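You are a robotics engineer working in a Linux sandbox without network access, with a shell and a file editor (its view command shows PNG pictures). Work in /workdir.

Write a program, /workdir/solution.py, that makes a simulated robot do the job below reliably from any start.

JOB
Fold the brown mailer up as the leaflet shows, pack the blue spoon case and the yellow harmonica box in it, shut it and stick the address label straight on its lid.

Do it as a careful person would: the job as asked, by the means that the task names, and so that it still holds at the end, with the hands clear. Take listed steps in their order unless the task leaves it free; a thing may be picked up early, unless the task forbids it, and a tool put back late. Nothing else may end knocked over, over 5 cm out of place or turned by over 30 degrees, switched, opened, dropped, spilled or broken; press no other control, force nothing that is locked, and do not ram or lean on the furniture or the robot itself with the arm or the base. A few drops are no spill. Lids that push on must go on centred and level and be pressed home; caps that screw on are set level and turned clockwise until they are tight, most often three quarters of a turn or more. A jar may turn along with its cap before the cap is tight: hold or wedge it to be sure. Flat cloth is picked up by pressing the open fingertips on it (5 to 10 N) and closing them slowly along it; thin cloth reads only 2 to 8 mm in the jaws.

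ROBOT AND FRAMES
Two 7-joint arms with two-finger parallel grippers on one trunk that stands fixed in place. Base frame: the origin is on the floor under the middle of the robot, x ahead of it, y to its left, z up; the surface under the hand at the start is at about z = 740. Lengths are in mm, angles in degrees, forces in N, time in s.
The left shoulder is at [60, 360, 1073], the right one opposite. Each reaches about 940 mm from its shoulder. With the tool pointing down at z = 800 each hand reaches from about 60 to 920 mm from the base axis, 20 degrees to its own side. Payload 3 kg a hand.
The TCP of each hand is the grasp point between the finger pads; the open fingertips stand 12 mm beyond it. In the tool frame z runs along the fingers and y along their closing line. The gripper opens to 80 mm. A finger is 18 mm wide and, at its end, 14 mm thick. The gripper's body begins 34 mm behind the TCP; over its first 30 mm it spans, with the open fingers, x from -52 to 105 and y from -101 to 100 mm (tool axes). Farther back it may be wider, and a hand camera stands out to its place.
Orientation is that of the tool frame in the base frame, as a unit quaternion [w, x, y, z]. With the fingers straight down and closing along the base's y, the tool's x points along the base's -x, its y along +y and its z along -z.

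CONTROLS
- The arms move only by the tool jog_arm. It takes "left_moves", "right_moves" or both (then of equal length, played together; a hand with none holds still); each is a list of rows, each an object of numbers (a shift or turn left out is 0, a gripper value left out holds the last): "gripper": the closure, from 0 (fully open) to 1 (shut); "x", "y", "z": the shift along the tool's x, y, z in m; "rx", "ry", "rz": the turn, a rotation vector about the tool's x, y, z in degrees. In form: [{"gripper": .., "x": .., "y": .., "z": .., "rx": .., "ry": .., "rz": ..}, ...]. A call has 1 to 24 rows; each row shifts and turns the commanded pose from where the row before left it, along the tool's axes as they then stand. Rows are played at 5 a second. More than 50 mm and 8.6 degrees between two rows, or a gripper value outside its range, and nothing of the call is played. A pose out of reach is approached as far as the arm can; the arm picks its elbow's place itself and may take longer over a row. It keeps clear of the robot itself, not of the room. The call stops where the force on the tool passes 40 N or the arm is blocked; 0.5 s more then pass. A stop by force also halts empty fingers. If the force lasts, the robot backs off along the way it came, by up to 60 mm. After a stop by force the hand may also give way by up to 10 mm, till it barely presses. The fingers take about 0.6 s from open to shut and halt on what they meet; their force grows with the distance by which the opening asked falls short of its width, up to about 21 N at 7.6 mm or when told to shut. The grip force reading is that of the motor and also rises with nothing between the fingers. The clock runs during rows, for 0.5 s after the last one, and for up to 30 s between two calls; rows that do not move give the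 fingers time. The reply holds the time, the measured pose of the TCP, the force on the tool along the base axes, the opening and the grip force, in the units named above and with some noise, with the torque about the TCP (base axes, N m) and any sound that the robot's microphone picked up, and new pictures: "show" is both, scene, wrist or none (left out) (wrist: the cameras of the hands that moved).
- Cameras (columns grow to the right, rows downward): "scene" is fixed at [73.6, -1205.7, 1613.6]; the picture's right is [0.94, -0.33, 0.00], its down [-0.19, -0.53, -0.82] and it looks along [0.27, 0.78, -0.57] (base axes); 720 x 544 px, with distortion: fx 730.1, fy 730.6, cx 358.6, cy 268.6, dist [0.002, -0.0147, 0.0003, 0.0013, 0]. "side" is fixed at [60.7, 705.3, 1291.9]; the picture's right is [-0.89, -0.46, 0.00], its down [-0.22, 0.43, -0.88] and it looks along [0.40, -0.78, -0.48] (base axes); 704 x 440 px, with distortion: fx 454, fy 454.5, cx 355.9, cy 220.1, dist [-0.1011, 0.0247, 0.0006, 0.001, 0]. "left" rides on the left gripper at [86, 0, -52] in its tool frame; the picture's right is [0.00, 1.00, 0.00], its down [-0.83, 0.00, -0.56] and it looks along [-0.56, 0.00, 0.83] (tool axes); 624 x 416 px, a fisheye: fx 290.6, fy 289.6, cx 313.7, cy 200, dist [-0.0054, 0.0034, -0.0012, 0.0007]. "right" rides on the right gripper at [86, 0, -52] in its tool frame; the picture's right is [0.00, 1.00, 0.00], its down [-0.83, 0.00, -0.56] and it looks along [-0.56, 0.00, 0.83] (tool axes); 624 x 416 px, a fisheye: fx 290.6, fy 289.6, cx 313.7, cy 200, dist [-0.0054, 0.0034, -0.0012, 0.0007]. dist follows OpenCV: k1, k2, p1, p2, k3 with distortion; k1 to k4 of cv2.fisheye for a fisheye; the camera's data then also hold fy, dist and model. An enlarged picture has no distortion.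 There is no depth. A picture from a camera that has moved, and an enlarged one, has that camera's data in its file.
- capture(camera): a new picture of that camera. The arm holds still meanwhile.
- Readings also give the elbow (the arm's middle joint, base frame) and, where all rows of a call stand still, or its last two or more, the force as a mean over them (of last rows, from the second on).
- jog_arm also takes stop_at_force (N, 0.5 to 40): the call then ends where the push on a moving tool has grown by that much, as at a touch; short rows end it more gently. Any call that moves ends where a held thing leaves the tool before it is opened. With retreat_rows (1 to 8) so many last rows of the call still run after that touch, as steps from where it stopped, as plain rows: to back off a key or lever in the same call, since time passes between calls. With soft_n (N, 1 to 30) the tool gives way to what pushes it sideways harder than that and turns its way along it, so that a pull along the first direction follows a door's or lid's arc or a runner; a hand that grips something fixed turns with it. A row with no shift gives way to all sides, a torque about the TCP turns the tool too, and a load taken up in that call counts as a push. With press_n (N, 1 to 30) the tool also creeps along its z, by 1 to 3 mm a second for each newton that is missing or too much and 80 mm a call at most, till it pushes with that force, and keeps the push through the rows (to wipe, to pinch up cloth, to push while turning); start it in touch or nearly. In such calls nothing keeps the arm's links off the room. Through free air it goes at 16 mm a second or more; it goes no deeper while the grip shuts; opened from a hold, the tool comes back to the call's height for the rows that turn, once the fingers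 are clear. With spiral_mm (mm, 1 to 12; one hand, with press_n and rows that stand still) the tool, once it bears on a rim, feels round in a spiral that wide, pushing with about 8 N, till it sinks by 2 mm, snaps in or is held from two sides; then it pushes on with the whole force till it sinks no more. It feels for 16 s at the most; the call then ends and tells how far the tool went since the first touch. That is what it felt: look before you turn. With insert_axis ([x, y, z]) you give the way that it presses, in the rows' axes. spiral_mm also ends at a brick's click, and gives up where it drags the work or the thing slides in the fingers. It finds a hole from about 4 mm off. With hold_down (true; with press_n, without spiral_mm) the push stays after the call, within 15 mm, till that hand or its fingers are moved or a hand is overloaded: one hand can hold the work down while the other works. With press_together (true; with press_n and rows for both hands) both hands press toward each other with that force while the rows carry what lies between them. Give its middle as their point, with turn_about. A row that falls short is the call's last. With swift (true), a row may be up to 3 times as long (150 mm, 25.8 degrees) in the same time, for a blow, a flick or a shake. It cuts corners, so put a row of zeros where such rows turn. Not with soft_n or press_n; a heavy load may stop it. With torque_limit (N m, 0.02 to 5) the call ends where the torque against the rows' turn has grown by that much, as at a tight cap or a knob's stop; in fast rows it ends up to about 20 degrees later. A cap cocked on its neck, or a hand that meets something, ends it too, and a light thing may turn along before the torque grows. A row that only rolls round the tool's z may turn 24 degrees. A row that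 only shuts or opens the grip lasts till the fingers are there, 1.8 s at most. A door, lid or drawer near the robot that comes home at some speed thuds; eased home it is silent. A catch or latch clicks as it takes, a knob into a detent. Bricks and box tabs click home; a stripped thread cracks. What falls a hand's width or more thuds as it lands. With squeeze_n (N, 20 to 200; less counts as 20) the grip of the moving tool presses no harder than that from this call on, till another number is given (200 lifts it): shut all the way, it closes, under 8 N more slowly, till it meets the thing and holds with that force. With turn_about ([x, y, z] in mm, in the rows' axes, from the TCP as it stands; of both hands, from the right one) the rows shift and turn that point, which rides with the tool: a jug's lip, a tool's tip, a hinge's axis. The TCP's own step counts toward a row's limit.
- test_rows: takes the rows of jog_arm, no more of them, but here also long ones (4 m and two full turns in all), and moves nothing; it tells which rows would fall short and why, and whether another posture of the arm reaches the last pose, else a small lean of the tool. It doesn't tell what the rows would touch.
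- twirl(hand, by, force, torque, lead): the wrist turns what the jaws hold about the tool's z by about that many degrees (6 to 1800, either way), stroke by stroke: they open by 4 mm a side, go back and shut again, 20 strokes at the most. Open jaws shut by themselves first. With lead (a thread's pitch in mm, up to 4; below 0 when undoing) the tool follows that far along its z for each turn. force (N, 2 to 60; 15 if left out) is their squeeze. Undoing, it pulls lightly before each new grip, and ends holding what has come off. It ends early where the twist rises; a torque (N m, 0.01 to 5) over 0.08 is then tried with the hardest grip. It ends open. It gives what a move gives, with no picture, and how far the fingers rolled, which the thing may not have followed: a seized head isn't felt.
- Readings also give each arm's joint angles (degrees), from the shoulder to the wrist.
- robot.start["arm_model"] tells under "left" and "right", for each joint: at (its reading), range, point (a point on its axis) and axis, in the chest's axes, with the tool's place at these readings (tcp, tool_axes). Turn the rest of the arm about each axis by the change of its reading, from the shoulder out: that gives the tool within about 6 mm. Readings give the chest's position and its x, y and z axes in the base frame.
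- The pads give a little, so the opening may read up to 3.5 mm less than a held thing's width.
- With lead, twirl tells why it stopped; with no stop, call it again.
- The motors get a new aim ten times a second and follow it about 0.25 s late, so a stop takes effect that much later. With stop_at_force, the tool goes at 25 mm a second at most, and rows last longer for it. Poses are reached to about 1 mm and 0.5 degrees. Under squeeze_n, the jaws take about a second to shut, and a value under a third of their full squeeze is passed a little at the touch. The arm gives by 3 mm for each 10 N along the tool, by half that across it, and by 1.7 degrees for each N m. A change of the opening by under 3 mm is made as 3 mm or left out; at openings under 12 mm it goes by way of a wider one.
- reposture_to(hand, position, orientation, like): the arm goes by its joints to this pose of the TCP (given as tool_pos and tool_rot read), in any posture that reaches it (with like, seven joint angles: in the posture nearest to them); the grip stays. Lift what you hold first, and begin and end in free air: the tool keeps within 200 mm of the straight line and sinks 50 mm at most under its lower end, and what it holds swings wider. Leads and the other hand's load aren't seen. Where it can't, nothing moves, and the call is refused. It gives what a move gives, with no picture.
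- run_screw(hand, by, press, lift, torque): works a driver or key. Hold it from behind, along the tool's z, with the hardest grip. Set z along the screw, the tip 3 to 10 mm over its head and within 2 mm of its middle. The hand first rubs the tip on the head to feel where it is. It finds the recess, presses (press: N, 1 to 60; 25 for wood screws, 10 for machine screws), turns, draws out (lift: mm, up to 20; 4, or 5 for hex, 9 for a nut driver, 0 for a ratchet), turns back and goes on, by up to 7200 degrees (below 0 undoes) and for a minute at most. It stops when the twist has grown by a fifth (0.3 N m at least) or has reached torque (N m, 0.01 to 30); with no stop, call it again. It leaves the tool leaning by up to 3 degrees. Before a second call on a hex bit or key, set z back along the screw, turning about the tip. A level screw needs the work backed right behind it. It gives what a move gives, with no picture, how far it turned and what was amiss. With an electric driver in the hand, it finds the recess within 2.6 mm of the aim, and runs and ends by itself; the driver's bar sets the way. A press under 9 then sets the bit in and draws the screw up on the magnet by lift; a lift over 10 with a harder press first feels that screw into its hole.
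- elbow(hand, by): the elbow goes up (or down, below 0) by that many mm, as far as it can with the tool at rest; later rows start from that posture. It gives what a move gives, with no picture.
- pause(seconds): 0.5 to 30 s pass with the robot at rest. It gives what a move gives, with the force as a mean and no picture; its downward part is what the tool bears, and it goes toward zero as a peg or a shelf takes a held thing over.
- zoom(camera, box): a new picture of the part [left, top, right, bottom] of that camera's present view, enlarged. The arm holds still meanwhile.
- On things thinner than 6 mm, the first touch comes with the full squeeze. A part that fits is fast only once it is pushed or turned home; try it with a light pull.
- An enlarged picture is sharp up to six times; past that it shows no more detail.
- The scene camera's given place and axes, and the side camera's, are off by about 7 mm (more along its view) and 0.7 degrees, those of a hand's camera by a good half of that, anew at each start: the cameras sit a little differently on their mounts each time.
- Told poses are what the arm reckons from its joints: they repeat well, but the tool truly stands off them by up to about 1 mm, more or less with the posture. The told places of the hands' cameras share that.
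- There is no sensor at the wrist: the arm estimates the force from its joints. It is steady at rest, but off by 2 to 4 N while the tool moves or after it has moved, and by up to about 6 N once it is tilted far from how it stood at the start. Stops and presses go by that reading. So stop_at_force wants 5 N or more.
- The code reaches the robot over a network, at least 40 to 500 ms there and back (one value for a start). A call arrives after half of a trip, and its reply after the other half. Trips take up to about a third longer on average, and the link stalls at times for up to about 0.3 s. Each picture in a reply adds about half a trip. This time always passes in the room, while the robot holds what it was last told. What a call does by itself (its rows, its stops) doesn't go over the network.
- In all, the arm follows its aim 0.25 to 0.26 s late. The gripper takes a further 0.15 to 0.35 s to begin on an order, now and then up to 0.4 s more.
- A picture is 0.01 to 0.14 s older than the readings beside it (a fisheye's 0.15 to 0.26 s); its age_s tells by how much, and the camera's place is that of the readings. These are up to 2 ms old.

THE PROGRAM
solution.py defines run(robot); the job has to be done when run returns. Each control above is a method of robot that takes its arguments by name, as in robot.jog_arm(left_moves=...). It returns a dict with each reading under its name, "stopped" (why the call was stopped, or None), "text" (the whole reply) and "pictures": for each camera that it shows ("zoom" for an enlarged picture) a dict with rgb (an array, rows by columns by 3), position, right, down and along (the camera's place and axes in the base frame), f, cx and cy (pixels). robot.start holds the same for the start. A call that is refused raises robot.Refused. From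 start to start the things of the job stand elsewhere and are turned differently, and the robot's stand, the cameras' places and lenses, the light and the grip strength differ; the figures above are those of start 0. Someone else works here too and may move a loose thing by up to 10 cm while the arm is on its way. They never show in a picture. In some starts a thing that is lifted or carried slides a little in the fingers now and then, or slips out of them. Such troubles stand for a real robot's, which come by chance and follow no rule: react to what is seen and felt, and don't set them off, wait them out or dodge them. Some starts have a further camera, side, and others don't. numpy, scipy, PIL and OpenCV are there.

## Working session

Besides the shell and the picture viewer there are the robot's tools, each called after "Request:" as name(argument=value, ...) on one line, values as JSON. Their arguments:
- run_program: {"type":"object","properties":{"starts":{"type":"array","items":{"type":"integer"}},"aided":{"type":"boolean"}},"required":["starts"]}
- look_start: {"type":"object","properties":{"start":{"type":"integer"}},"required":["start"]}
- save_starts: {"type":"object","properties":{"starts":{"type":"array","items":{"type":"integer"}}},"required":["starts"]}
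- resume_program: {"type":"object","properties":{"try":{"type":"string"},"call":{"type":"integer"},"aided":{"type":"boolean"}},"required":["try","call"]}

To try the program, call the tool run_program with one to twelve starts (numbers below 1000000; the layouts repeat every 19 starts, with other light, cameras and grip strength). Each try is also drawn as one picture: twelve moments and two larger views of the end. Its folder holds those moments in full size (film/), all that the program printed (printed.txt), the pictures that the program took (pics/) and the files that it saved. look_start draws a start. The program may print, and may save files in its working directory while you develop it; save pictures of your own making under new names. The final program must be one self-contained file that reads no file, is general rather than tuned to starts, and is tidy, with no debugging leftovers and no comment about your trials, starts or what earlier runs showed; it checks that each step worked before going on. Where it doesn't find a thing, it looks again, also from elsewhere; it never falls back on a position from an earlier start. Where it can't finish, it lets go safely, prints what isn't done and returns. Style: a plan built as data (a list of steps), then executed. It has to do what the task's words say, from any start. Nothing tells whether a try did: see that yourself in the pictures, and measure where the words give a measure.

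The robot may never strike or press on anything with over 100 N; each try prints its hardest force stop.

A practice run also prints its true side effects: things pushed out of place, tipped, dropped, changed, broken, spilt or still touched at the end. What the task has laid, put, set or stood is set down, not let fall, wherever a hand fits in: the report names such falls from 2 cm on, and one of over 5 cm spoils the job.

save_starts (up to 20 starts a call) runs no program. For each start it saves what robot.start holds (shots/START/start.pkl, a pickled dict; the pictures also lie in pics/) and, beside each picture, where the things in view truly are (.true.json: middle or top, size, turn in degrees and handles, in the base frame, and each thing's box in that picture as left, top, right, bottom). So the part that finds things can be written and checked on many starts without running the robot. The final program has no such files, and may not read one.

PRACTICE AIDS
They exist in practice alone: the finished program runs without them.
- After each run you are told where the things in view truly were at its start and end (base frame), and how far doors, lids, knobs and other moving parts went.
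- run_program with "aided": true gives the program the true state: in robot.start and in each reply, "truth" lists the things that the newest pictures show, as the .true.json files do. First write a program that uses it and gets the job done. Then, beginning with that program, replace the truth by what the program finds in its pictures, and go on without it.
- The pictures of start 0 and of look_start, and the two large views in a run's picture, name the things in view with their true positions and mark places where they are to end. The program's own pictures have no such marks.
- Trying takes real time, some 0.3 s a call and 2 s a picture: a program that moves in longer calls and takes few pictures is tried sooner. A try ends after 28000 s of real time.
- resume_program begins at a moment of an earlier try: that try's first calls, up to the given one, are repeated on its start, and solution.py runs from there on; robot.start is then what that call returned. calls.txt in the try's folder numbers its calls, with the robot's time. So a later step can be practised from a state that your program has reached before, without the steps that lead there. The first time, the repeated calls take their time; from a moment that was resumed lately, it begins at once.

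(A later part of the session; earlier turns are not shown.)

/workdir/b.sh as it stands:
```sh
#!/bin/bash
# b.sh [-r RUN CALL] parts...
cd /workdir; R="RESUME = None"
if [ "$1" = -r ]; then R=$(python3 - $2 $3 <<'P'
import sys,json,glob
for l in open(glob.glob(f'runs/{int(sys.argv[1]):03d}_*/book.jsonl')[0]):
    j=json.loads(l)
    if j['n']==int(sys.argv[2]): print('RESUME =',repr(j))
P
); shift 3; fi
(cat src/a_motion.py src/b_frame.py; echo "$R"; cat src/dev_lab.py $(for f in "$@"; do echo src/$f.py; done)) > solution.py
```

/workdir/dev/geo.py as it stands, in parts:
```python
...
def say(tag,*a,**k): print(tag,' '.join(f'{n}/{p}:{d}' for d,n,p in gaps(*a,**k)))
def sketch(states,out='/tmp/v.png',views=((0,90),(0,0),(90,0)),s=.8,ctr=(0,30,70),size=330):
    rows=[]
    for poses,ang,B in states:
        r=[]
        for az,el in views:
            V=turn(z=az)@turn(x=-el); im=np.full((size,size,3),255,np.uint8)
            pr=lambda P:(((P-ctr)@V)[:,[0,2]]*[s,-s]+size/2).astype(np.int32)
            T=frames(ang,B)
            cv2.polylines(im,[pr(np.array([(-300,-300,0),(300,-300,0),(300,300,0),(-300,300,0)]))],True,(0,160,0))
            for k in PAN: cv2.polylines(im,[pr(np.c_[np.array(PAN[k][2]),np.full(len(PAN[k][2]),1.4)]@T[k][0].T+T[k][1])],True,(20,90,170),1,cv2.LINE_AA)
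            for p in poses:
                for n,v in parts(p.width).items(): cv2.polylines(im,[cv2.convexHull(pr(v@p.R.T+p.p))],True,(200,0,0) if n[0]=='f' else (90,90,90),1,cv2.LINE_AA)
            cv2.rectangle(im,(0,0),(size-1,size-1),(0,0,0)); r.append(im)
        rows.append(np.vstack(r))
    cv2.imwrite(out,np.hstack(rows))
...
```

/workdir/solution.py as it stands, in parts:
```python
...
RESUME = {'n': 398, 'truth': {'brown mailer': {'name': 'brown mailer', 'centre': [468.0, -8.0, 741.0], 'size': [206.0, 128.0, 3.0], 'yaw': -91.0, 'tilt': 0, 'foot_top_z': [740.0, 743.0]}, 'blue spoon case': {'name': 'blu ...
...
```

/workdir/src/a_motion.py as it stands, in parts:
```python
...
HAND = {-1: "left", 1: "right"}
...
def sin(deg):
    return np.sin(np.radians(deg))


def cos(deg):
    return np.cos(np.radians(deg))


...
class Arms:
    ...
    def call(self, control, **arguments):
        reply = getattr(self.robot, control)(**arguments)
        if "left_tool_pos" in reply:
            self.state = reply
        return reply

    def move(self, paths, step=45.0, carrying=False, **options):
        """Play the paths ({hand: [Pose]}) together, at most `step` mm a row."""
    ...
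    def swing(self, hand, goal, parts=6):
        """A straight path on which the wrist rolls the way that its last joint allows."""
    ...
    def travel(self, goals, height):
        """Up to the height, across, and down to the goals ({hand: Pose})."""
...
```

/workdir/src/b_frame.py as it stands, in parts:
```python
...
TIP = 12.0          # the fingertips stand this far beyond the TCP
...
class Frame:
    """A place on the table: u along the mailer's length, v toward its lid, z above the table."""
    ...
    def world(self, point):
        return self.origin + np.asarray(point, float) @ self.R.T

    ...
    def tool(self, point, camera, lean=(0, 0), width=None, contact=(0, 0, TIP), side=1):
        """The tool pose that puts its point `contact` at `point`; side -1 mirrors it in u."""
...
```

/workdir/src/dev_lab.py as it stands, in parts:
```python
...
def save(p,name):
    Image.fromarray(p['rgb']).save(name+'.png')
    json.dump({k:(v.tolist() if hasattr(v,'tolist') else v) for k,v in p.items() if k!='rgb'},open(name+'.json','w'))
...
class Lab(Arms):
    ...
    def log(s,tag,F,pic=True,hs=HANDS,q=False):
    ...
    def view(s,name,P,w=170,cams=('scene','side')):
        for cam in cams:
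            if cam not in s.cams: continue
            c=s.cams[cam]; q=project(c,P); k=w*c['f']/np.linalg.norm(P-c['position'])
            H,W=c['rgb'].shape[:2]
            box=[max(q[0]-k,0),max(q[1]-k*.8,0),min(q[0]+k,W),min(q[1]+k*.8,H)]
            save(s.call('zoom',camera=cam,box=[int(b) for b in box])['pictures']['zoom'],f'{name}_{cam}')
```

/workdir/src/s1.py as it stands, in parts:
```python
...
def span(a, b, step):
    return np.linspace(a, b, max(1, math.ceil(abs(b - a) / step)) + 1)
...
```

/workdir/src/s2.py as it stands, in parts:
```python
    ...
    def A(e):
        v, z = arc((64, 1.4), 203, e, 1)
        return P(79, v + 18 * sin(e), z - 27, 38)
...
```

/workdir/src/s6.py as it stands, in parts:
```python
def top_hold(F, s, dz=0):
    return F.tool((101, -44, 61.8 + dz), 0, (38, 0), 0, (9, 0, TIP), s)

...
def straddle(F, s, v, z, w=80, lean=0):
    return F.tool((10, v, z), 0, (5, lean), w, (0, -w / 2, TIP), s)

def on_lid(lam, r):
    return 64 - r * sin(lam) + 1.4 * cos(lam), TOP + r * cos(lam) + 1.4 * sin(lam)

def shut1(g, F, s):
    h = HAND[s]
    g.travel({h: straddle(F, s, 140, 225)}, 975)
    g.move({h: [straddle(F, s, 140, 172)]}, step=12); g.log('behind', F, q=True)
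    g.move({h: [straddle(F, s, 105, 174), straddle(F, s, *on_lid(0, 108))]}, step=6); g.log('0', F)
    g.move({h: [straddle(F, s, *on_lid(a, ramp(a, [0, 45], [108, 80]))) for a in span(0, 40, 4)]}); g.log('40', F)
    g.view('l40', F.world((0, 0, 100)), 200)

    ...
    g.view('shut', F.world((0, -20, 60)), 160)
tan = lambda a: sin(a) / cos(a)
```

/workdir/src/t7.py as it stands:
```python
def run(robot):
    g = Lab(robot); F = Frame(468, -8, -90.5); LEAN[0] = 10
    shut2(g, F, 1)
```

Request:
resume_program(try="060_start10", call=398, aided=true)

```text
start 10: the program crashed; ended at 648 s after 14 calls; force stops 1, the hardest at 42 N; side effects: sold box lid is still touched; sold box flap is still touched; picture: runs/061_start10/film.png
truly, at the start (base frame, mm): brown mailer middle [423.0, 22.0, 741.0], turned -108.0 degrees; blue spoon case middle [384.0, 392.0, 756.0], turned -146.0 degrees; brown mailer inside top [426.0, 20.0, 743.0], turned -108.0 degrees; yellow harmonica box middle [429.0, 317.0, 757.0], turned -153.0 degrees; address label middle [398.0, -409.0, 815.0], turned -118.0 degrees; sold tray middle [406.0, 354.0, 745.0], turned -149.0 degrees; mailer leaflet middle [856.0, -1.0, 873.0], turned -94.0 degrees; brown mailer tuck flap middle [683.0, -63.0, 741.0], turned to -0.0 degrees (shut 90.0, open 0.0); brown mailer right lid wing middle [566.0, -144.0, 741.0], turned to 0.0 degrees (shut 90.0, open 0.0); brown mailer left inner wall middle [484.0, 210.0, 741.0], turned to 0.0 degrees (shut 90.0, open 0.0); brown mailer lid middle [599.0, -35.0, 741.0], turned to 0.0 degrees (shut 90.0, open 0.0); brown mailer left wall top middle [474.0, 179.0, 741.0], turned to 0.0 degrees (shut 90.0, open 0.0); brown mailer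 left outer wall middle [463.0, 148.0, 741.0], turned to 0.0 degrees (shut 90.0, open 0.0); brown mailer left front ear middle [374.0, 172.0, 741.0], turned to -0.0 degrees (shut 90.0, open 0.0); brown mailer right back ear middle [471.0, -129.0, 741.0], turned to 0.0 degrees (shut 90.0, open 0.0); brown mailer back wall middle [512.0, -7.0, 741.0], turned to -0.0 degrees (shut 90.0, open 0.0)
truly, at the end (base frame, mm): brown mailer middle [462.0, -7.0, 741.0], turned -92.0 degrees; blue spoon case middle [492.0, -12.0, 754.0], turned -91.0 degrees; brown mailer inside top [466.0, -8.0, 743.0], turned -92.0 degrees; yellow harmonica box middle [448.0, -17.0, 755.0], turned 92.0 degrees; address label middle [398.0, -409.0, 815.0], turned -118.0 degrees; brown mailer back wall middle [526.0, -10.0, 771.0], turned to 90.3 degrees (shut 90.0, open 0.0); brown mailer tuck flap middle [422.0, -6.0, 886.0], turned to 73.3 degrees (shut 90.0, open 0.0); brown mailer lid middle [486.0, -8.0, 849.0], turned to 39.2 degrees (shut 90.0, open 0.0); brown mailer right lid wing middle [464.0, -98.0, 836.0], turned to 95.4 degrees (shut 90.0, open 0.0); brown mailer left lid wing middle [472.0, 82.0, 836.0], turned to 95.6 degrees (shut 90.0, open 0.0); brown mailer front wall middle [398.0, -5.0, 771.0], turned to 89.6 degrees (shut 90.0, open 0.0); brown mailer right wall top middle [458.0, -108.0, 801.0], turned to 80.3 degrees (shut 90.0, open 0.0); brown mailer left inner wall middle [466.0, 89.0, 772.0], turned to 90.0 degrees (shut 90.0, open 0.0); brown mailer left wall top middle [466.0, 93.0, 801.0], turned to 89.3 degrees (shut 90.0, open 0.0); brown mailer left outer wall middle [466.0, 96.0, 771.0], turned to 89.5 degrees (shut 90.0, open 0.0); brown mailer right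 inner wall middle [458.0, -104.0, 773.0], turned to 98.9 degrees (shut 90.0, open 0.0)
truly, parts that move: brown mailer tuck flap turns from 90 (shut) to 0 (open) degrees: -0 at the start, -0 to 75 on the way, 73.3 at the end; brown mailer right lid wing turns from 90 (shut) to 0 (open) degrees: 0 at the start, 0 to 95.5 on the way, 95.4 at the end; brown mailer left inner wall turns from 90 (shut) to 0 (open) degrees: 0 at the start, 0 to 90.3 on the way, 90 at the end; brown mailer lid turns from 90 (shut) to 0 (open) degrees: 0 at the start, -64.7 to 51 on the way, 39.2 at the end; brown mailer left wall top turns from 90 (shut) to 0 (open) degrees: 0 at the start, 0 to 89.4 on the way, 89.3 at the end; brown mailer left outer wall turns from 90 (shut) to 0 (open) degrees: 0 at the start, 0 to 89.6 on the way, 89.5 at the end; brown mailer left front ear turns from 90 (shut) to 0 (open) degrees: -0 at the start, -0 to -0 on the way, -0 at the end; brown mailer right back ear turns from 90 (shut) to 0 (open) degrees: 0 at the start, 0 to 89.6 on the way, 89.6 at the end
[400] 46    L[-100.8 -42.5  77.9] F[1 -1 10] w0 R[10.2 -39.3 138.8] F[1 1 5] w80 box[1 -2 1] -93 0 tfla=57 lid=42 bwal=91
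[403] alone  L[-154.8 -45.1  99.9] F[1 -1 0] w0 R[9.9 -42.4 122.6] F[2 -3 11] w80 box[1 -5 2] -92 0 tfla=49 lid=51
[405] round  L[-57.8 143.9 65.4] F[3 -1 -1] w50 q[14  58  17  69  1  87 -154] R[9.7 -42.4 122.3] F[0 -1 9] w80 q[44 12 -1 140  7 23 -53] box[1 -4 1] -92 0 
[408] stop   L[-17.7 78.9 47. ] F[3 -1 -2] w50 q[17  52  18  84  4  77 -151] R[9.7 -42.4 122.2] F[1 -1 9] w80 q[44 12 -1 140  7 23 -53] box[1 -4 1] -92 0 
[411] 57    L[-18.  79.3 47.1] F[3 1 -2] w50 R[9.2 -22.2 132.2] F[8 -4 31] w69 box[0 -4 3] -92 1 tfla=75 lid=40 bwal=90
  TEXT[412] stopped in row 7 (right hand): the force on the tool passed its limit at 42 N (the readings are from after the stop); the commanded pose is now the measured one
Traceback (most recent call last):
  File "solution.py", line 540, in run
    shut2(g, F, 1)
    ~~~~~^^^^^^^^^
  File "solution.py", line 531, in shut2
    g.move({h: [S(a, 24 * tan(a) + 7) for a in span(57, 70, 2)]}); g.log('70', F); g.view('l70', F.world((0, -20, 80)), 160)
    ~~~~~~^^^^^^^^^^^^^^^^^^^^^^^^^^^^^^^^^^^^^^^^^^^^^^^^^^^^^^^
  File "solution.py", line 100, in move
    raise Trouble(why or "an arm fell short of its pose")
<run_path>.Trouble: stopped in row 7 (right hand): the force on the tool passed its limit at 42 N (the readings are from after the stop); the commanded pose is now the measured one
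```

```bash
cd /workdir; python3 - <<'E'
s=open('src/s6.py').read()
s=s[:s.index('def shut1')]+'''
tan = lambda a: sin(a) / cos(a)
def shut(g, F, s):
    h, o = HAND[s], HAND[-s]
    B = lambda v, z, u=20: F.tool((u, v, z), 90, (0, 36), 50, (-9, 0, TIP), -s)
    S = lambda a, w=80, d=15, lean=0: straddle(F, s, *on_lid(a, 124.7 - d / cos(a)), w, lean)
    g.move({h: [straddle(F, s, 105, 172)] + [S(a) for a in span(0, 46, 4)]}, step=8); g.log('46', F, 'scene')
    g.move({o: [top_hold(F, -s, 6), F.tool((150, -44, 90), 0, (38, 0), 0, side=-s)], h: [S(46), S(58)]}, step=10); g.log('alone', F)
    g.move({o: [F.tool((170, 130, 90), 0, (30, 0), 0, side=-s)]})
    g.move({o: g.swing(o, B(130, 60, 60))}); g.log('round', F, 0, q=True)
    g.move({o: [B(110, 45), B(66, 42)]}, step=10); g.log('stop', F, q=True)
    g.move({h: [S(58, w, 20) for w in (80, 70, 60)]}); g.log('58', F)
    g.move({h: [S(58, w, 24) for w in (55, 50, 45)]}); g.log('58', F)
    g.move({h: [S(a, 24 * tan(a) + 7, 24) for a in span(58, 70, 2)]}); g.log('70', F); g.view('l70', F.world((0, -20, 80)), 160)
    g.move({h: [straddle(F, s, *on_lid(a, 58), 80) for a in span(70, 84, 2)]}); g.log('86', F)
    g.move({h: [straddle(F, s, -10, 85, 20), straddle(F, s, -36, 76, 0)]}, step=20); g.log('sprung', F)
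    g.move({h: [straddle(F, s, -36, 58.5, 0)]}, step=1.5); g.log('pressed', F); g.call('pause', seconds=3)
    g.move({h: [straddle(F, s, -36, 130, 0)], o: [B(110, 80)]}, step=10); g.log('free', F); g.call('pause', seconds=10); g.log('later', F)
    g.view('shut', F.world((0, -20, 60)), 160)
'''
open('src/s6.py','w').write(s)
E
sed -i 's/shut2/shut/' src/t7.py
./b.sh -r 60 392 s1 s2 s3 s4 s5 s6 t7; sed -n 391,394p runs/060_start10/calls.txt
```

```text
391 617.9 s jog_arm
392 619.8 s jog_arm
393 620.2 s capture
394 620.7 s capture
```

Request:
resume_program(try="060_start10", call=392, aided=true)

```text
start 10: the program ran to its end; ended at 682 s after 40 calls; force stops 0; side effects: sold box lid is still touched; picture: runs/062_start10/film.png
truly, at the start (base frame, mm): brown mailer middle [423.0, 22.0, 741.0], turned -108.0 degrees; blue spoon case middle [384.0, 392.0, 756.0], turned -146.0 degrees; brown mailer inside top [426.0, 20.0, 743.0], turned -108.0 degrees; yellow harmonica box middle [429.0, 317.0, 757.0], turned -153.0 degrees; address label middle [398.0, -409.0, 815.0], turned -118.0 degrees; sold tray middle [406.0, 354.0, 745.0], turned -149.0 degrees; mailer leaflet middle [856.0, -1.0, 873.0], turned -94.0 degrees; brown mailer tuck flap middle [683.0, -63.0, 741.0], turned to -0.0 degrees (shut 90.0, open 0.0); brown mailer right lid wing middle [566.0, -144.0, 741.0], turned to 0.0 degrees (shut 90.0, open 0.0); brown mailer left inner wall middle [484.0, 210.0, 741.0], turned to 0.0 degrees (shut 90.0, open 0.0); brown mailer lid middle [599.0, -35.0, 741.0], turned to 0.0 degrees (shut 90.0, open 0.0); brown mailer left wall top middle [474.0, 179.0, 741.0], turned to 0.0 degrees (shut 90.0, open 0.0); brown mailer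 left outer wall middle [463.0, 148.0, 741.0], turned to 0.0 degrees (shut 90.0, open 0.0); brown mailer left front ear middle [374.0, 172.0, 741.0], turned to -0.0 degrees (shut 90.0, open 0.0); brown mailer right back ear middle [471.0, -129.0, 741.0], turned to 0.0 degrees (shut 90.0, open 0.0); brown mailer back wall middle [512.0, -7.0, 741.0], turned to -0.0 degrees (shut 90.0, open 0.0)
truly, at the end (base frame, mm): brown mailer middle [467.0, -9.0, 741.0], turned -90.0 degrees; blue spoon case middle [498.0, -11.0, 754.0], turned -88.0 degrees; yellow harmonica box middle [451.0, -18.0, 755.0], turned 95.0 degrees; address label middle [398.0, -409.0, 815.0], turned -118.0 degrees; brown mailer tuck flap middle [400.0, -9.0, 857.0], turned to 54.1 degrees (shut 90.0, open 0.0); brown mailer lid middle [477.0, -9.0, 834.0], turned to 56.6 degrees (shut 90.0, open 0.0); brown mailer back wall middle [530.0, -8.0, 771.0], turned to 91.1 degrees (shut 90.0, open 0.0); brown mailer right lid wing middle [464.0, -99.0, 816.0], turned to 95.3 degrees (shut 90.0, open 0.0); brown mailer front wall middle [403.0, -9.0, 771.0], turned to 90.7 degrees (shut 90.0, open 0.0); brown mailer left lid wing middle [464.0, 81.0, 816.0], turned to 95.5 degrees (shut 90.0, open 0.0); brown mailer right wall top middle [467.0, -109.0, 801.0], turned to 79.5 degrees (shut 90.0, open 0.0); brown mailer left wall top middle [466.0, 91.0, 801.0], turned to 88.9 degrees (shut 90.0, open 0.0); brown mailer right inner wall middle [467.0, -105.0, 773.0], turned to 99.7 degrees (shut 90.0, open 0.0); brown mailer right outer wall middle [467.0, -112.0, 771.0], turned to 89.6 degrees (shut 90.0, open 0.0); brown mailer left outer wall middle [466.0, 95.0, 771.0], turned to 89.5 degrees (shut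 90.0, open 0.0); mailer leaflet middle [862.0, 1.0, 873.0], turned -93.0 degrees
truly, parts that move: brown mailer tuck flap turns from 90 (shut) to 0 (open) degrees: -0 at the start, -0 to 117.5 on the way, 54.1 at the end; brown mailer right lid wing turns from 90 (shut) to 0 (open) degrees: 0 at the start, 0 to 95.5 on the way, 95.3 at the end; brown mailer left inner wall turns from 90 (shut) to 0 (open) degrees: 0 at the start, 0 to 90.4 on the way, 90.4 at the end; brown mailer lid turns from 90 (shut) to 0 (open) degrees: 0 at the start, -64.7 to 87.2 on the way, 56.6 at the end; brown mailer left wall top turns from 90 (shut) to 0 (open) degrees: 0 at the start, 0 to 89.4 on the way, 88.9 at the end; brown mailer left outer wall turns from 90 (shut) to 0 (open) degrees: 0 at the start, 0 to 89.6 on the way, 89.5 at the end; brown mailer left front ear turns from 90 (shut) to 0 (open) degrees: -0 at the start, -0 to -0 on the way, -0 at the end; brown mailer right back ear turns from 90 (shut) to 0 (open) degrees: 0 at the start, 0 to 89.6 on the way, 89.6 at the end
[394] 46    L[-100.8 -42.7  77.9] F[2 -2 9] w0 R[9.1 -48.7 148.2] F[1 1 4] w80 box[0 0 1] -91 0 tfla=51 lid=44 bwal=91
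[397] alone  L[-155.1 -44.8  99.6] F[2 -1 2] w0 R[9.8 -56.9 126.3] F[3 0 4] w80 box[0 -2 1] -91 0 lid=55
[399] round  L[-57.1 143.8 64.9] F[2 1 -1] w50 q[14  58  17  70  1  86 -154] R[9.4 -56.9 126.5] F[-1 1 3] w80 q[42 10  3 142  7 24 -52] box[0 -4 1] -91 0 lid=54
[402] stop   L[-17.  78.9 47.4] F[3 1 -1] w50 q[17  52  18  84  4  76 -151] R[9.6 -56.9 126.4] F[0 1 2] w80 q[41 10  3 142  7 24 -52] box[0 -5 1] -91 0 
[405] 58    L[-18.  81.  48.1] F[4 4 -2] w50 R[8.6 -37.8 132.2] F[7 -7 23] w72 box[-1 0 2] -91 0 tfla=72 lid=47 bwal=90
  TEXT[406] stopped in row 3 (right hand): the held thing left the tool; the commanded pose is now the measured one
[409] 58    L[-17.7 78.4 46.7] F[4 0 -2] w50 R[10.6 -24.9 117.3] F[0 0 5] w46 box[0 -3 1] -91 0 tfla=116 lid=54 bwal=91
[412] 70    L[-17.6 79.3 47. ] F[3 2 -2] w50 R[10.2 -25.3 94.7] F[1 -6 8] w73 box[0 -1 1] -90 0 tfla=94 lid=68 riwal=99 fwal=90
[417] 86    L[-17.5 78.6 46.5] F[2 -1 -3] w50 R[11.1 -33.3 80.4] F[1 1 2] w80 box[1 -2 1] -90 0 tfla=68 lid=82
[420] sprung  L[-17.8 79.9 46.9] F[3 1 -3] w50 R[11.3 -35.8 87.9] F[1 0 2] w0 box[1 -1 1] -90 0 rwtop=80
[423] pressed L[-17.6 78.1 46.6] F[2 0 -2] w50 R[10.8 -36.6 77.6] F[5 -6 20] w0 box[1 -1 1] -90 0 tfla=42 lid=87 fwal=91
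[427] free   L[-17.6 122.7 84.2] F[3 1 -2] w50 R[10.4 -36.6 141.5] F[0 1 2] w0 box[1 -1 1] -90 0 tfla=54 lid=56
[430] later  L[-17.6 122.9 84.6] F[3 0 -2] w50 R[10.4 -36.6 141.3] F[0 1 2] w0 box[1 -1 1] -90 0
```

```bash
cd /workdir; d=runs/062_start10; ls $d/pics | head -20 | tr '\n' ' '; python3 - <<'E'
import cv2,glob,json
d='runs/062_start10/pics/'
fs=sorted(glob.glob(d+'*scene.png'))
print(fs)
ims=[]
for f in fs[:9]:
    im=cv2.imread(f)
    if im.shape[1]!=720 and im.shape[1]<600: pass
    H,W=im.shape[:2]
    c=im[110:300,190:430]; c=cv2.resize(c,(480,380),interpolation=cv2.INTER_CUBIC); cv2.putText(c,f[-14:],(4,16),0,.5,(0,255,255),1); ims.append(c)
import numpy as np
cv2.imwrite('/tmp/v.png',np.vstack([np.hstack(ims[i:i+3]) for i in (0,3,6)]))
E
```

```text
453_scene.json 453_scene.png 455_scene.json 455_scene.png 456_side.json 456_side.png 460_scene.json 460_scene.png 461_side.json 461_side.png 463_scene.json 463_scene.png 464_side.json 464_side.png 467_scene.json 467_scene.png 468_side.json 468_side.png 470_scene.json 470_scene.png ['runs/062_start10/pics/453_scene.png', 'runs/062_start10/pics/455_scene.png', 'runs/062_start10/pics/460_scene.png', 'runs/062_start10/pics/463_scene.png', 'runs/062_start10/pics/467_scene.png', 'runs/062_start10/pics/470_scene.png', 'runs/062_start10/pics/475_scene.png', 'runs/062_start10/pics/478_scene.png', 'runs/062_start10/pics/481_scene.png', 'runs/062_start10/pics/485_scene.png', 'runs/062_start10/pics/488_scene.png']
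```

View /tmp/v.png

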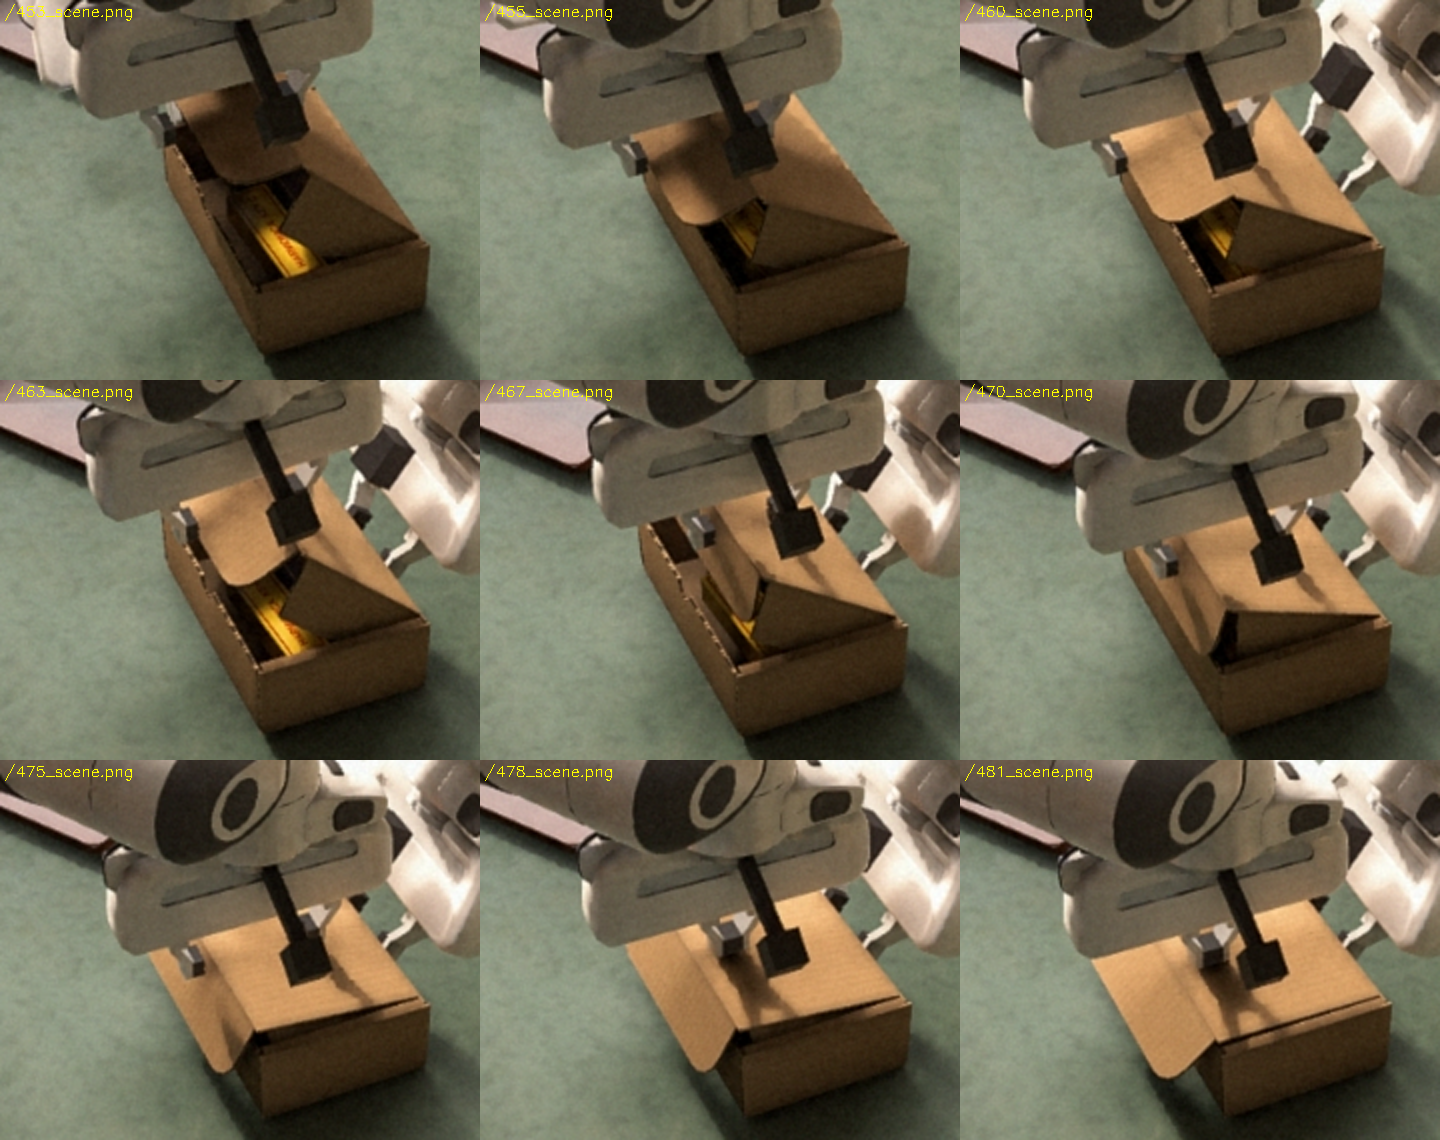

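```bash
cd /workdir; python3 - <<'E'
s=open('src/s6.py').read()
s=s[:s.index('tan = lambda')]+'''
def shut(g, F, s):
    h, o = HAND[s], HAND[-s]
    S = lambda lam, a, phi, w: straddle(F, s, *on_lid(lam, 124.7 - a), w, 90 - lam - phi)
    g.travel({h: straddle(F, s, 160, 205, 80, 40)}, 975)
    g.move({h: [straddle(F, s, 135, 165, 80, 40)]}, step=12); g.log('behind', F, q=True)
    g.move({h: [S(-20, 15, 70, 80), S(0, 15, 50, 80)]}, step=6); g.log('0', F, 'scene')
    g.move({h: [S(15, 22, 38, 80), S(30, 30, 25, 80), S(44, 47, 14, 80)]}, step=6); g.log('44', F, 'scene')
    g.move({h: [S(44, 47, 14 + 22 * f, 80 - 34 * f) for f in span(0, 1, .1)]}); g.log('folded', F, 'scene')
    g.move({o: [top_hold(F, -s, 6), F.tool((160, -44, 90), 0, (38, 0), 0, side=-s)]}, step=10); g.log('alone', F)
    g.move({h: [S(a, 47, 36, 46) for a in span(44, 64, 2)]}); g.log('64', F, q=True)
    g.move({h: [S(a, 47, 36, 46) for a in span(64, 75, 2)]}); g.log('75', F); g.view('l70', F.world((0, -20, 80)), 160)
    g.move({h: [S(75 + 5 * f, 47, 36 - 30 * f, 46 + 14 * f) for f in span(0, 1, .1)]}); g.log('80', F)
    g.move({h: [straddle(F, s, -10, 80, 40), straddle(F, s, -36, 82, 0)]}, step=10); g.log('sprung', F)
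    g.move({h: [straddle(F, s, -36, 59.5, 0)]}, step=1.5); g.log('pressed', F); g.call('pause', seconds=3)
    g.move({h: [straddle(F, s, -36, 130, 0)]}, step=10); g.log('free', F); g.call('pause', seconds=10); g.log('later', F)
    g.view('shut', F.world((0, -20, 60)), 160)
'''
open('src/s6.py','w').write(s)
E
./b.sh -r 60 388 s1 s2 s3 s4 s5 s6 t7; sed -n 387,390p runs/060_start10/calls.txt
```

```text
387 612.8 s jog_arm
388 614.1 s jog_arm
389 614.6 s capture
390 615.1 s capture
```

Request:
resume_program(try="060_start10", call=388, aided=true)

```text
start 10: the program ran to its end; ended at 679 s after 39 calls; force stops 0; side effects: sold box flap is still touched; picture: runs/063_start10/film.png
truly, at the start (base frame, mm): brown mailer middle [423.0, 22.0, 741.0], turned -108.0 degrees; blue spoon case middle [384.0, 392.0, 756.0], turned -146.0 degrees; brown mailer inside top [426.0, 20.0, 743.0], turned -108.0 degrees; yellow harmonica box middle [429.0, 317.0, 757.0], turned -153.0 degrees; address label middle [398.0, -409.0, 815.0], turned -118.0 degrees; sold tray middle [406.0, 354.0, 745.0], turned -149.0 degrees; mailer leaflet middle [856.0, -1.0, 873.0], turned -94.0 degrees; brown mailer tuck flap middle [683.0, -63.0, 741.0], turned to -0.0 degrees (shut 90.0, open 0.0); brown mailer right lid wing middle [566.0, -144.0, 741.0], turned to 0.0 degrees (shut 90.0, open 0.0); brown mailer left inner wall middle [484.0, 210.0, 741.0], turned to 0.0 degrees (shut 90.0, open 0.0); brown mailer lid middle [599.0, -35.0, 741.0], turned to 0.0 degrees (shut 90.0, open 0.0); brown mailer left wall top middle [474.0, 179.0, 741.0], turned to 0.0 degrees (shut 90.0, open 0.0); brown mailer left outer wall middle [463.0, 148.0, 741.0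], turned to 0.0 degrees (shut 90.0, open 0.0); brown mailer left front ear middle [374.0, 172.0, 741.0], turned to -0.0 degrees (shut 90.0, open 0.0); brown mailer right back ear middle [471.0, -129.0, 741.0], turned to 0.0 degrees (shut 90.0, open 0.0); brown mailer back wall middle [512.0, -7.0, 741.0], turned to -0.0 degrees (shut 90.0, open 0.0)
truly, at the end (base frame, mm): brown mailer middle [497.0, -6.0, 741.0], turned -91.0 degrees; blue spoon case middle [526.0, -10.0, 754.0], turned -89.0 degrees; yellow harmonica box middle [481.0, -17.0, 755.0], turned 94.0 degrees; address label middle [398.0, -409.0, 815.0], turned -118.0 degrees; brown mailer tuck flap middle [434.0, -6.0, 865.0], turned to 53.7 degrees (shut 90.0, open 0.0); brown mailer lid middle [509.0, -6.0, 837.0], turned to 53.0 degrees (shut 90.0, open 0.0); brown mailer left lid wing middle [496.0, 84.0, 820.0], turned to 95.5 degrees (shut 90.0, open 0.0); brown mailer left wall top middle [498.0, 94.0, 801.0], turned to 89.7 degrees (shut 90.0, open 0.0); brown mailer front wall middle [434.0, -6.0, 771.0], turned to 90.7 degrees (shut 90.0, open 0.0); brown mailer left outer wall middle [498.0, 97.0, 771.0], turned to 89.5 degrees (shut 90.0, open 0.0); brown mailer right lid wing middle [495.0, -96.0, 820.0], turned to 95.3 degrees (shut 90.0, open 0.0); brown mailer right wall top middle [496.0, -107.0, 801.0], turned to 80.0 degrees (shut 90.0, open 0.0); brown mailer right inner wall middle [496.0, -103.0, 773.0], turned to 99.2 degrees (shut 90.0, open 0.0); brown mailer right outer wall middle [496.0, -110.0, 771.0], turned to 89.6 degrees (shut 90.0, open 0.0); brown mailer back wall middle [561.0, -7.0, 771.0], turned to 91.2 degrees (shut 90.0, open 0.0); sold tray middle [406.0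, 354.0, 745.0], turned -149.0 degrees
truly, parts that move: brown mailer tuck flap turns from 90 (shut) to 0 (open) degrees: -0 at the start, -0 to 108.3 on the way, 53.7 at the end; brown mailer right lid wing turns from 90 (shut) to 0 (open) degrees: 0 at the start, 0 to 95.5 on the way, 95.3 at the end; brown mailer left inner wall turns from 90 (shut) to 0 (open) degrees: 0 at the start, 0 to 90.3 on the way, 89.6 at the end; brown mailer lid turns from 90 (shut) to 0 (open) degrees: 0 at the start, -64.7 to 86.8 on the way, 53 at the end; brown mailer left wall top turns from 90 (shut) to 0 (open) degrees: 0 at the start, 0 to 89.9 on the way, 89.7 at the end; brown mailer left outer wall turns from 90 (shut) to 0 (open) degrees: 0 at the start, 0 to 89.6 on the way, 89.5 at the end; brown mailer left front ear turns from 90 (shut) to 0 (open) degrees: -0 at the start, -0 to -0 on the way, -0 at the end; brown mailer right back ear turns from 90 (shut) to 0 (open) degrees: 0 at the start, 0 to 89.6 on the way, 89.6 at the end
[392] behind  L[-100.7 -42.7  77.9] F[2 -2 9] w0 q[ 4  17  27 144  90  25 -146] R[11.3 111.5 202.2] F[4 -2 1] w80 q[28 43 -3 74 23 98 -68] box[0 0 1] -91 0 
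[394] 0    L[-100.7 -42.7  77.9] F[2 -2 10] w0 R[10.7 42.6 206.1] F[4 1 0] w80 box[0 0 1] -91 0 lid=-0
[396] 44    L[-100.8 -42.6  77.9] F[2 -2 9] w0 R[11.2 -16. 151.1] F[2 1 5] w80 box[0 0 1] -91 0 lid=42 bwal=91
[398] folded  L[-101.  -42.3  77.8] F[3 1 7] w0 R[10.6 -10. 135.4] F[2 -3 5] w47 box[-1 1 1] -91 0 tfla=108 lid=45 bwal=90
[401] alone  L[-165.1 -44.8 100.8] F[0 -3 2] w0 R[10.4 -9.6 135.1] F[1 0 5] w47 box[-1 5 1] -91 0 tfla=102
[404] 64    L[-164.9 -44.9 100.5] F[-1 -3 2] w0 q[-1  8  23 151  81  32 -144] R[10.5 -29. 105.3] F[-1 -1 1] w47 q[55 16 -12 142 -1 12 -45] box[-1 10 1] -91 0 tfla=94 lid=65 bwal=91
[407] 75    L[-165.  -44.9 100.5] F[-1 -3 2] w0 R[9.7 -36.2 86.3] F[-1 1 3] w46 box[-1 16 1] -91 0 tfla=81 lid=76
[412] 80    L[-165.  -44.9 100.5] F[1 -1 1] w0 R[9.9 -40.3 90.8] F[0 1 3] w60 box[-1 17 1] -91 0 tfla=64 lid=80
[415] sprung  L[-164.9 -44.8 100.5] F[1 -1 1] w0 R[10.1 -35.1 95.6] F[1 -1 2] w0 box[-1 29 1] -91 0 lid=79 riwal=99
[418] pressed L[-164.9 -45.  100.6] F[1 -1 1] w0 R[9.3 -35.5 78.1] F[3 -1 14] w0 box[-2 29 1] -91 0 tfla=47 lid=87 rwtop=80 fwal=91
[422] free   L[-165.  -44.8 100.4] F[1 -2 1] w0 R[9.6 -35.4 143.3] F[1 1 3] w0 box[-2 29 1] -91 0 tfla=54 lid=53
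[425] later  L[-164.9 -44.9 100.5] F[1 -1 1] w0 R[9.6 -35.4 143.6] F[2 1 3] w0 box[-2 29 1] -91 0
```

```bash
cd /workdir; python3 - <<'E'
s=open('src/s6.py').read()
a=s.index("    g.travel({h: straddle(F, s, 160"); b=s.index("    g.move({o: [top_hold(F, -s, 6)")
s=s[:a]+"    B = lambda v, z, u=10: F.tool((u, v, z), 90, (0, 38), 60, (-9, 0, TIP), -s)\n    if not RESUME:\n"+''.join('    '+l+'\n' for l in s[a:b].splitlines())+s[b:]
s=s.replace("""    g.move({h: [S(a, 47, 36, 46) for a in span(44, 64, 2)]})""","""    g.move({o: [F.tool((170, 130, 90), 0, (30, 0), 0, side=-s)], h: [S(54, 47, 36, 46)]})
    g.move({o: g.swing(o, B(130, 60, 60)) + [B(110, 45)]}); g.move({o: [B(66, 42)]}, step=5); g.log('stop', F, q=True)
    g.move({h: [S(a, 47, 36, 43) for a in span(54, 64, 2)]})""").replace("S(a, 47, 36, 46) for a in span(64","S(a, 47, 36, 43) for a in span(64")
s=s.replace("g.move({h: [straddle(F, s, -36, 130, 0)]}, step=10)","g.move({h: [straddle(F, s, -36, 130, 0)], o: [B(110, 80)]}, step=10)")
open('src/s6.py','w').write(s)
E
./b.sh -r 63 397 s1 s2 s3 s4 s5 s6 t7; sed -n 396,399p runs/063_start10/calls.txt
```

```text
396 629.3 s capture
397 632.5 s jog_arm
398 633.0 s capture
399 635.6 s jog_arm
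```

Request:
resume_program(try="063_start10", call=397, aided=true)

```text
start 10: the program ran to its end; ended at 687 s after 34 calls; force stops 0; side effects: none; picture: runs/064_start10/film.png
truly, at the start (base frame, mm): brown mailer middle [423.0, 22.0, 741.0], turned -108.0 degrees; blue spoon case middle [384.0, 392.0, 756.0], turned -146.0 degrees; brown mailer inside top [426.0, 20.0, 743.0], turned -108.0 degrees; yellow harmonica box middle [429.0, 317.0, 757.0], turned -153.0 degrees; address label middle [398.0, -409.0, 815.0], turned -118.0 degrees; sold tray middle [406.0, 354.0, 745.0], turned -149.0 degrees; mailer leaflet middle [856.0, -1.0, 873.0], turned -94.0 degrees; brown mailer tuck flap middle [683.0, -63.0, 741.0], turned to -0.0 degrees (shut 90.0, open 0.0); brown mailer right lid wing middle [566.0, -144.0, 741.0], turned to 0.0 degrees (shut 90.0, open 0.0); brown mailer left inner wall middle [484.0, 210.0, 741.0], turned to 0.0 degrees (shut 90.0, open 0.0); brown mailer lid middle [599.0, -35.0, 741.0], turned to 0.0 degrees (shut 90.0, open 0.0); brown mailer left wall top middle [474.0, 179.0, 741.0], turned to 0.0 degrees (shut 90.0, open 0.0); brown mailer left outer wall middle [463.0, 148.0, 741.0], turned to 0.0 degrees (shut 90.0, open 0.0); brown mailer left front ear middle [374.0, 172.0, 741.0], turned to -0.0 degrees (shut 90.0, open 0.0); brown mailer right back ear middle [471.0, -129.0, 741.0], turned to 0.0 degrees (shut 90.0, open 0.0); brown mailer back wall middle [512.0, -7.0, 741.0], turned to -0.0 degrees (shut 90.0, open 0.0)
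truly, at the end (base frame, mm): brown mailer middle [467.0, -4.0, 741.0], turned -90.0 degrees; address label middle [398.0, -409.0, 815.0], turned -118.0 degrees; brown mailer back wall middle [531.0, -5.0, 771.0], turned to 90.1 degrees (shut 90.0, open 0.0); brown mailer lid middle [468.0, -4.0, 799.0], turned to 91.0 degrees (shut 90.0, open 0.0); brown mailer tuck flap middle [406.0, -4.0, 772.0], turned to 88.6 degrees (shut 90.0, open 0.0); brown mailer front wall middle [403.0, -4.0, 771.0], turned to 90.3 degrees (shut 90.0, open 0.0); brown mailer right wall top middle [466.0, -104.0, 801.0], turned to 79.6 degrees (shut 90.0, open 0.0); brown mailer right lid wing middle [466.0, -94.0, 777.0], turned to 95.3 degrees (shut 90.0, open 0.0); brown mailer right inner wall middle [466.0, -101.0, 773.0], turned to 99.6 degrees (shut 90.0, open 0.0); brown mailer left wall top middle [468.0, 96.0, 801.0], turned to 89.4 degrees (shut 90.0, open 0.0); brown mailer right outer wall middle [466.0, -108.0, 771.0], turned to 89.6 degrees (shut 90.0, open 0.0); brown mailer left lid wing middle [468.0, 86.0, 777.0], turned to 95.5 degrees (shut 90.0, open 0.0); brown mailer left inner wall middle [468.0, 92.0, 772.0], turned to 89.9 degrees (shut 90.0, open 0.0); brown mailer left outer wall middle [468.0, 99.0, 771.0], turned to 89.5 degrees (shut 90.0, open 0.0); mailer leaflet middle [862.0, 1.0, 873.0], turned -93.0 degrees; sold tray middle [406.0, 354.0, 745.0], turned -149.0 degrees
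truly, parts that move: brown mailer tuck flap turns from 90 (shut) to 0 (open) degrees: -0 at the start, -0 to 115 on the way, 88.6 at the end; brown mailer right lid wing turns from 90 (shut) to 0 (open) degrees: 0 at the start, 0 to 95.5 on the way, 95.3 at the end; brown mailer left inner wall turns from 90 (shut) to 0 (open) degrees: 0 at the start, 0 to 90 on the way, 89.9 at the end; brown mailer lid turns from 90 (shut) to 0 (open) degrees: 0 at the start, -22.2 to 91 on the way, 91 at the end; brown mailer left wall top turns from 90 (shut) to 0 (open) degrees: 0 at the start, 0 to 89.9 on the way, 89.4 at the end; brown mailer left outer wall turns from 90 (shut) to 0 (open) degrees: 0 at the start, 0 to 89.5 on the way, 89.5 at the end; brown mailer left front ear turns from 90 (shut) to 0 (open) degrees: -0 at the start, -0 to 89.6 on the way, 89.6 at the end; brown mailer right back ear turns from 90 (shut) to 0 (open) degrees: 0 at the start, 0 to 0 on the way, 0 at the end
[400] alone  L[-165.  -44.9 100.6] F[2 -1 2] w0 R[10.1 -9.5 135.2] F[4 -2 4] w47 box[-1 5 1] -90 0 tfla=102 lid=46 bwal=90
[405] stop   L[-8.3 82.3 47.6] F[4 6 -4] w60 q[17  54  18  80  5  80 -150] R[10.2 -21.7 120.7] F[2 -5 3] w47 q[46 14 -5 136 11 26 -58] box[-1 3 1] -90 0 tfla=107 lid=55 bwal=91 riwal=99
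[408] 64    L[-8.3 82.1 47.6] F[3 5 -2] w60 q[17  54  18  80  5  80 -150] R[10.2 -29.4 105.5] F[2 -4 3] w44 q[55 16 -12 142 -1 12 -45] box[-2 2 1] -90 0 tfla=114 lid=64
[411] 75    L[-8.3 82. 47.6] F[3 5 -3] w60 R[9.8 -35.8 87.6] F[0 -4 3] w44 box[-2 2 1] -90 0 lid=74
[416] 80    L[-7.7 79.9 46.3] F[4 1 -2] w60 R[10.1 -40.8 90.7] F[0 -1 3] w60 box[-2 -1 1] -91 0 tfla=99 lid=78
[419] sprung  L[-7.9 79.9 46.2] F[3 -1 -1] w60 R[10.1 -34.8 95.3] F[2 -1 1] w0 box[-4 -1 1] -90 0 tfla=92 lid=88 bwal=90 rwtop=80 fwal=90
[422] pressed L[-7.6 79.9 46.3] F[3 -2 -2] w60 R[9.8 -35.1 73.3] F[1 -1 3] w0 box[-4 -1 1] -90 0 tfla=89 lid=91
[426] free   L[-7.3 123.8 84.2] F[2 -1 -3] w60 R[9.4 -35. 143.5] F[1 0 0] w0 box[-4 -1 1] -90 0 
[429] later  L[-7.3 123.8 84.2] F[2 -1 -3] w60 R[9.5 -35.1 143.3] F[0 0 0] w0 box[-4 -1 1] -90 0
```

```bash
cd /workdir; cat > src/t8.py <<'E'
def run(robot):
    g = Lab(robot); F = Frame(467, -4, -90)
    g.travel({'left': F.tool((220, 0, 200), 0, (0, 0), 0, side=-1)}, 950)
    t = g.truth['address label']; A = Frame(*t['centre'][:2], t['yaw'])
    print(t, g.truth.get('label feeder'))
    for i, (p, cam, lean) in enumerate([((0, 30, 190), -90, (0, 0)), ((-60, -50, 130), 180, (-30, 0)), ((-90, -60, 60), 180, (-50, 0))]):
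        g.travel({'right': A.tool(p, cam, lean, 80)}, 930); g.log('v', A, 0, q=True)
        c = g.call('capture', camera='right')['pictures']['right']; save(c, f'h{i}')
    g.view('lab', A.world((0, -10, 60)), 100)
E
python3 - <<'E'
s=open('/workdir/src/t8.py').read()
s=s.replace("[((0, 30, 190), -90, (0, 0)), ((-60, -50, 130), 180, (-30, 0)), ((-90, -60, 60), 180, (-50, 0))]","[((0, 10, 170), -90, (0, 0)), ((60, -40, 130), 0, (15, 0)), ((95, -40, 90), 0, (35, 0))]")
open('/workdir/src/t8.py','w').write(s)
E
./b.sh -r 64 424 t8; sed -n 423,428p runs/064_start10/calls.txt
```

```text
423 669.7 s pause
424 672.2 s jog_arm
425 672.6 s capture
426 673.1 s capture
427 684.2 s pause
428 684.6 s capture
```

Request:
resume_program(try="064_start10", call=424, aided=true)

```text
start 10: the program ran to its end; ended at 694 s after 7 calls; force stops 0; side effects: none; picture: runs/065_start10/film.png
truly, at the start (base frame, mm): brown mailer middle [423.0, 22.0, 741.0], turned -108.0 degrees; blue spoon case middle [384.0, 392.0, 756.0], turned -146.0 degrees; brown mailer inside top [426.0, 20.0, 743.0], turned -108.0 degrees; yellow harmonica box middle [429.0, 317.0, 757.0], turned -153.0 degrees; address label middle [398.0, -409.0, 815.0], turned -118.0 degrees; sold tray middle [406.0, 354.0, 745.0], turned -149.0 degrees; mailer leaflet middle [856.0, -1.0, 873.0], turned -94.0 degrees; brown mailer tuck flap middle [683.0, -63.0, 741.0], turned to -0.0 degrees (shut 90.0, open 0.0); brown mailer right lid wing middle [566.0, -144.0, 741.0], turned to 0.0 degrees (shut 90.0, open 0.0); brown mailer left inner wall middle [484.0, 210.0, 741.0], turned to 0.0 degrees (shut 90.0, open 0.0); brown mailer lid middle [599.0, -35.0, 741.0], turned to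 0.0 degrees (shut 90.0, open 0.0); brown mailer left wall top middle [474.0, 179.0, 741.0], turned to 0.0 degrees (shut 90.0, open 0.0); brown mailer left outer wall middle [463.0, 148.0, 741.0], turned to 0.0 degrees (shut 90.0, open 0.0); brown mailer left front ear middle [374.0, 172.0, 741.0], turned to -0.0 degrees (shut 90.0, open 0.0); brown mailer right back ear middle [471.0, -129.0, 741.0], turned to 0.0 degrees (shut 90.0, open 0.0); brown mailer back wall middle [512.0, -7.0, 741.0], turned to -0.0 degrees (shut 90.0, open 0.0)
truly, at the end (base frame, mm): brown mailer middle [467.0, -4.0, 741.0], turned -90.0 degrees; blue spoon case middle [499.0, -8.0, 754.0], turned -89.0 degrees; yellow harmonica box middle [453.0, -16.0, 755.0], turned 95.0 degrees; address label middle [398.0, -409.0, 815.0], turned -118.0 degrees; label feeder middle [430.0, -426.0, 777.0], turned -118.0 degrees; brown mailer left wall top middle [468.0, 96.0, 801.0], turned to 89.4 degrees (shut 90.0, open 0.0); brown mailer left outer wall middle [468.0, 99.0, 771.0], turned to 89.5 degrees (shut 90.0, open 0.0); brown mailer left lid wing middle [468.0, 86.0, 777.0], turned to 95.5 degrees (shut 90.0, open 0.0); sold tray middle [406.0, 354.0, 745.0], turned -149.0 degrees; brown mailer lid middle [468.0, -4.0, 799.0], turned to 91.0 degrees (shut 90.0, open 0.0); brown mailer tuck flap middle [406.0, -4.0, 772.0], turned to 88.6 degrees (shut 90.0, open 0.0); brown mailer front wall middle [403.0, -4.0, 771.0], turned to 90.3 degrees (shut 90.0, open 0.0); brown mailer back wall middle [531.0, -5.0, 771.0], turned to 90.1 degrees (shut 90.0, open 0.0); brown mailer right wall top middle [466.0, -104.0, 801.0], turned to 79.6 degrees (shut 90.0, open 0.0); brown mailer right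 lid wing middle [466.0, -94.0, 777.0], turned to 95.3 degrees (shut 90.0, open 0.0); brown mailer right inner wall middle [466.0, -101.0, 773.0], turned to 99.6 degrees (shut 90.0, open 0.0)
truly, parts that move: brown mailer tuck flap turns from 90 (shut) to 0 (open) degrees: -0 at the start, -0 to 115 on the way, 88.6 at the end; brown mailer right lid wing turns from 90 (shut) to 0 (open) degrees: 0 at the start, 0 to 95.4 on the way, 95.3 at the end; brown mailer left inner wall turns from 90 (shut) to 0 (open) degrees: 0 at the start, 0 to 89.9 on the way, 89.9 at the end; brown mailer lid turns from 90 (shut) to 0 (open) degrees: 0 at the start, 0 to 91 on the way, 91 at the end; brown mailer left wall top turns from 90 (shut) to 0 (open) degrees: 0 at the start, 0 to 89.9 on the way, 89.4 at the end; brown mailer left outer wall turns from 90 (shut) to 0 (open) degrees: 0 at the start, 0 to 89.5 on the way, 89.5 at the end; brown mailer left front ear turns from 90 (shut) to 0 (open) degrees: -0 at the start, -0 to -0 on the way, -0 at the end; brown mailer right back ear turns from 90 (shut) to 0 (open) degrees: 0 at the start, 0 to 0 on the way, 0 at the end
{'name': 'address label', 'centre': [398.0, -409.0, 815.0], 'size': [66.0, 95.0, 0.0], 'yaw': -118.0, 'tilt': 0, 'foot_top_z': [814.0, 816.0]} None
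[426] v    L[-581.9 -231.5 212.1] F[1 1 -1] w0 q[12 -9  8 148  2 40 -72] R[-1.  10.2 183.9] F[1 0 0] w80 q[0 -19 -10 164 -6 35 24] box[-390 -129  1] -90 0 
[428] v    L[-582.4 -232.2 211.9] F[0 0 0] w0 q[12 -9  8 149  2 40 -72] R[61.6 -39.6 142.8] F[-1 0 1] w80 q[-71 -37  60 171  68  51 -133] box[-390 -129  1] -90 0 
[430] v    L[-582.8 -232.3 211.9] F[0 0 -1] w0 q[12 -9  8 149  2 40 -72] R[99.8 -39.5 102.1] F[-2 0 2] w80 q[-82  -8  46 168  64  46 -156] box[-390 -129  1] -90 0
```

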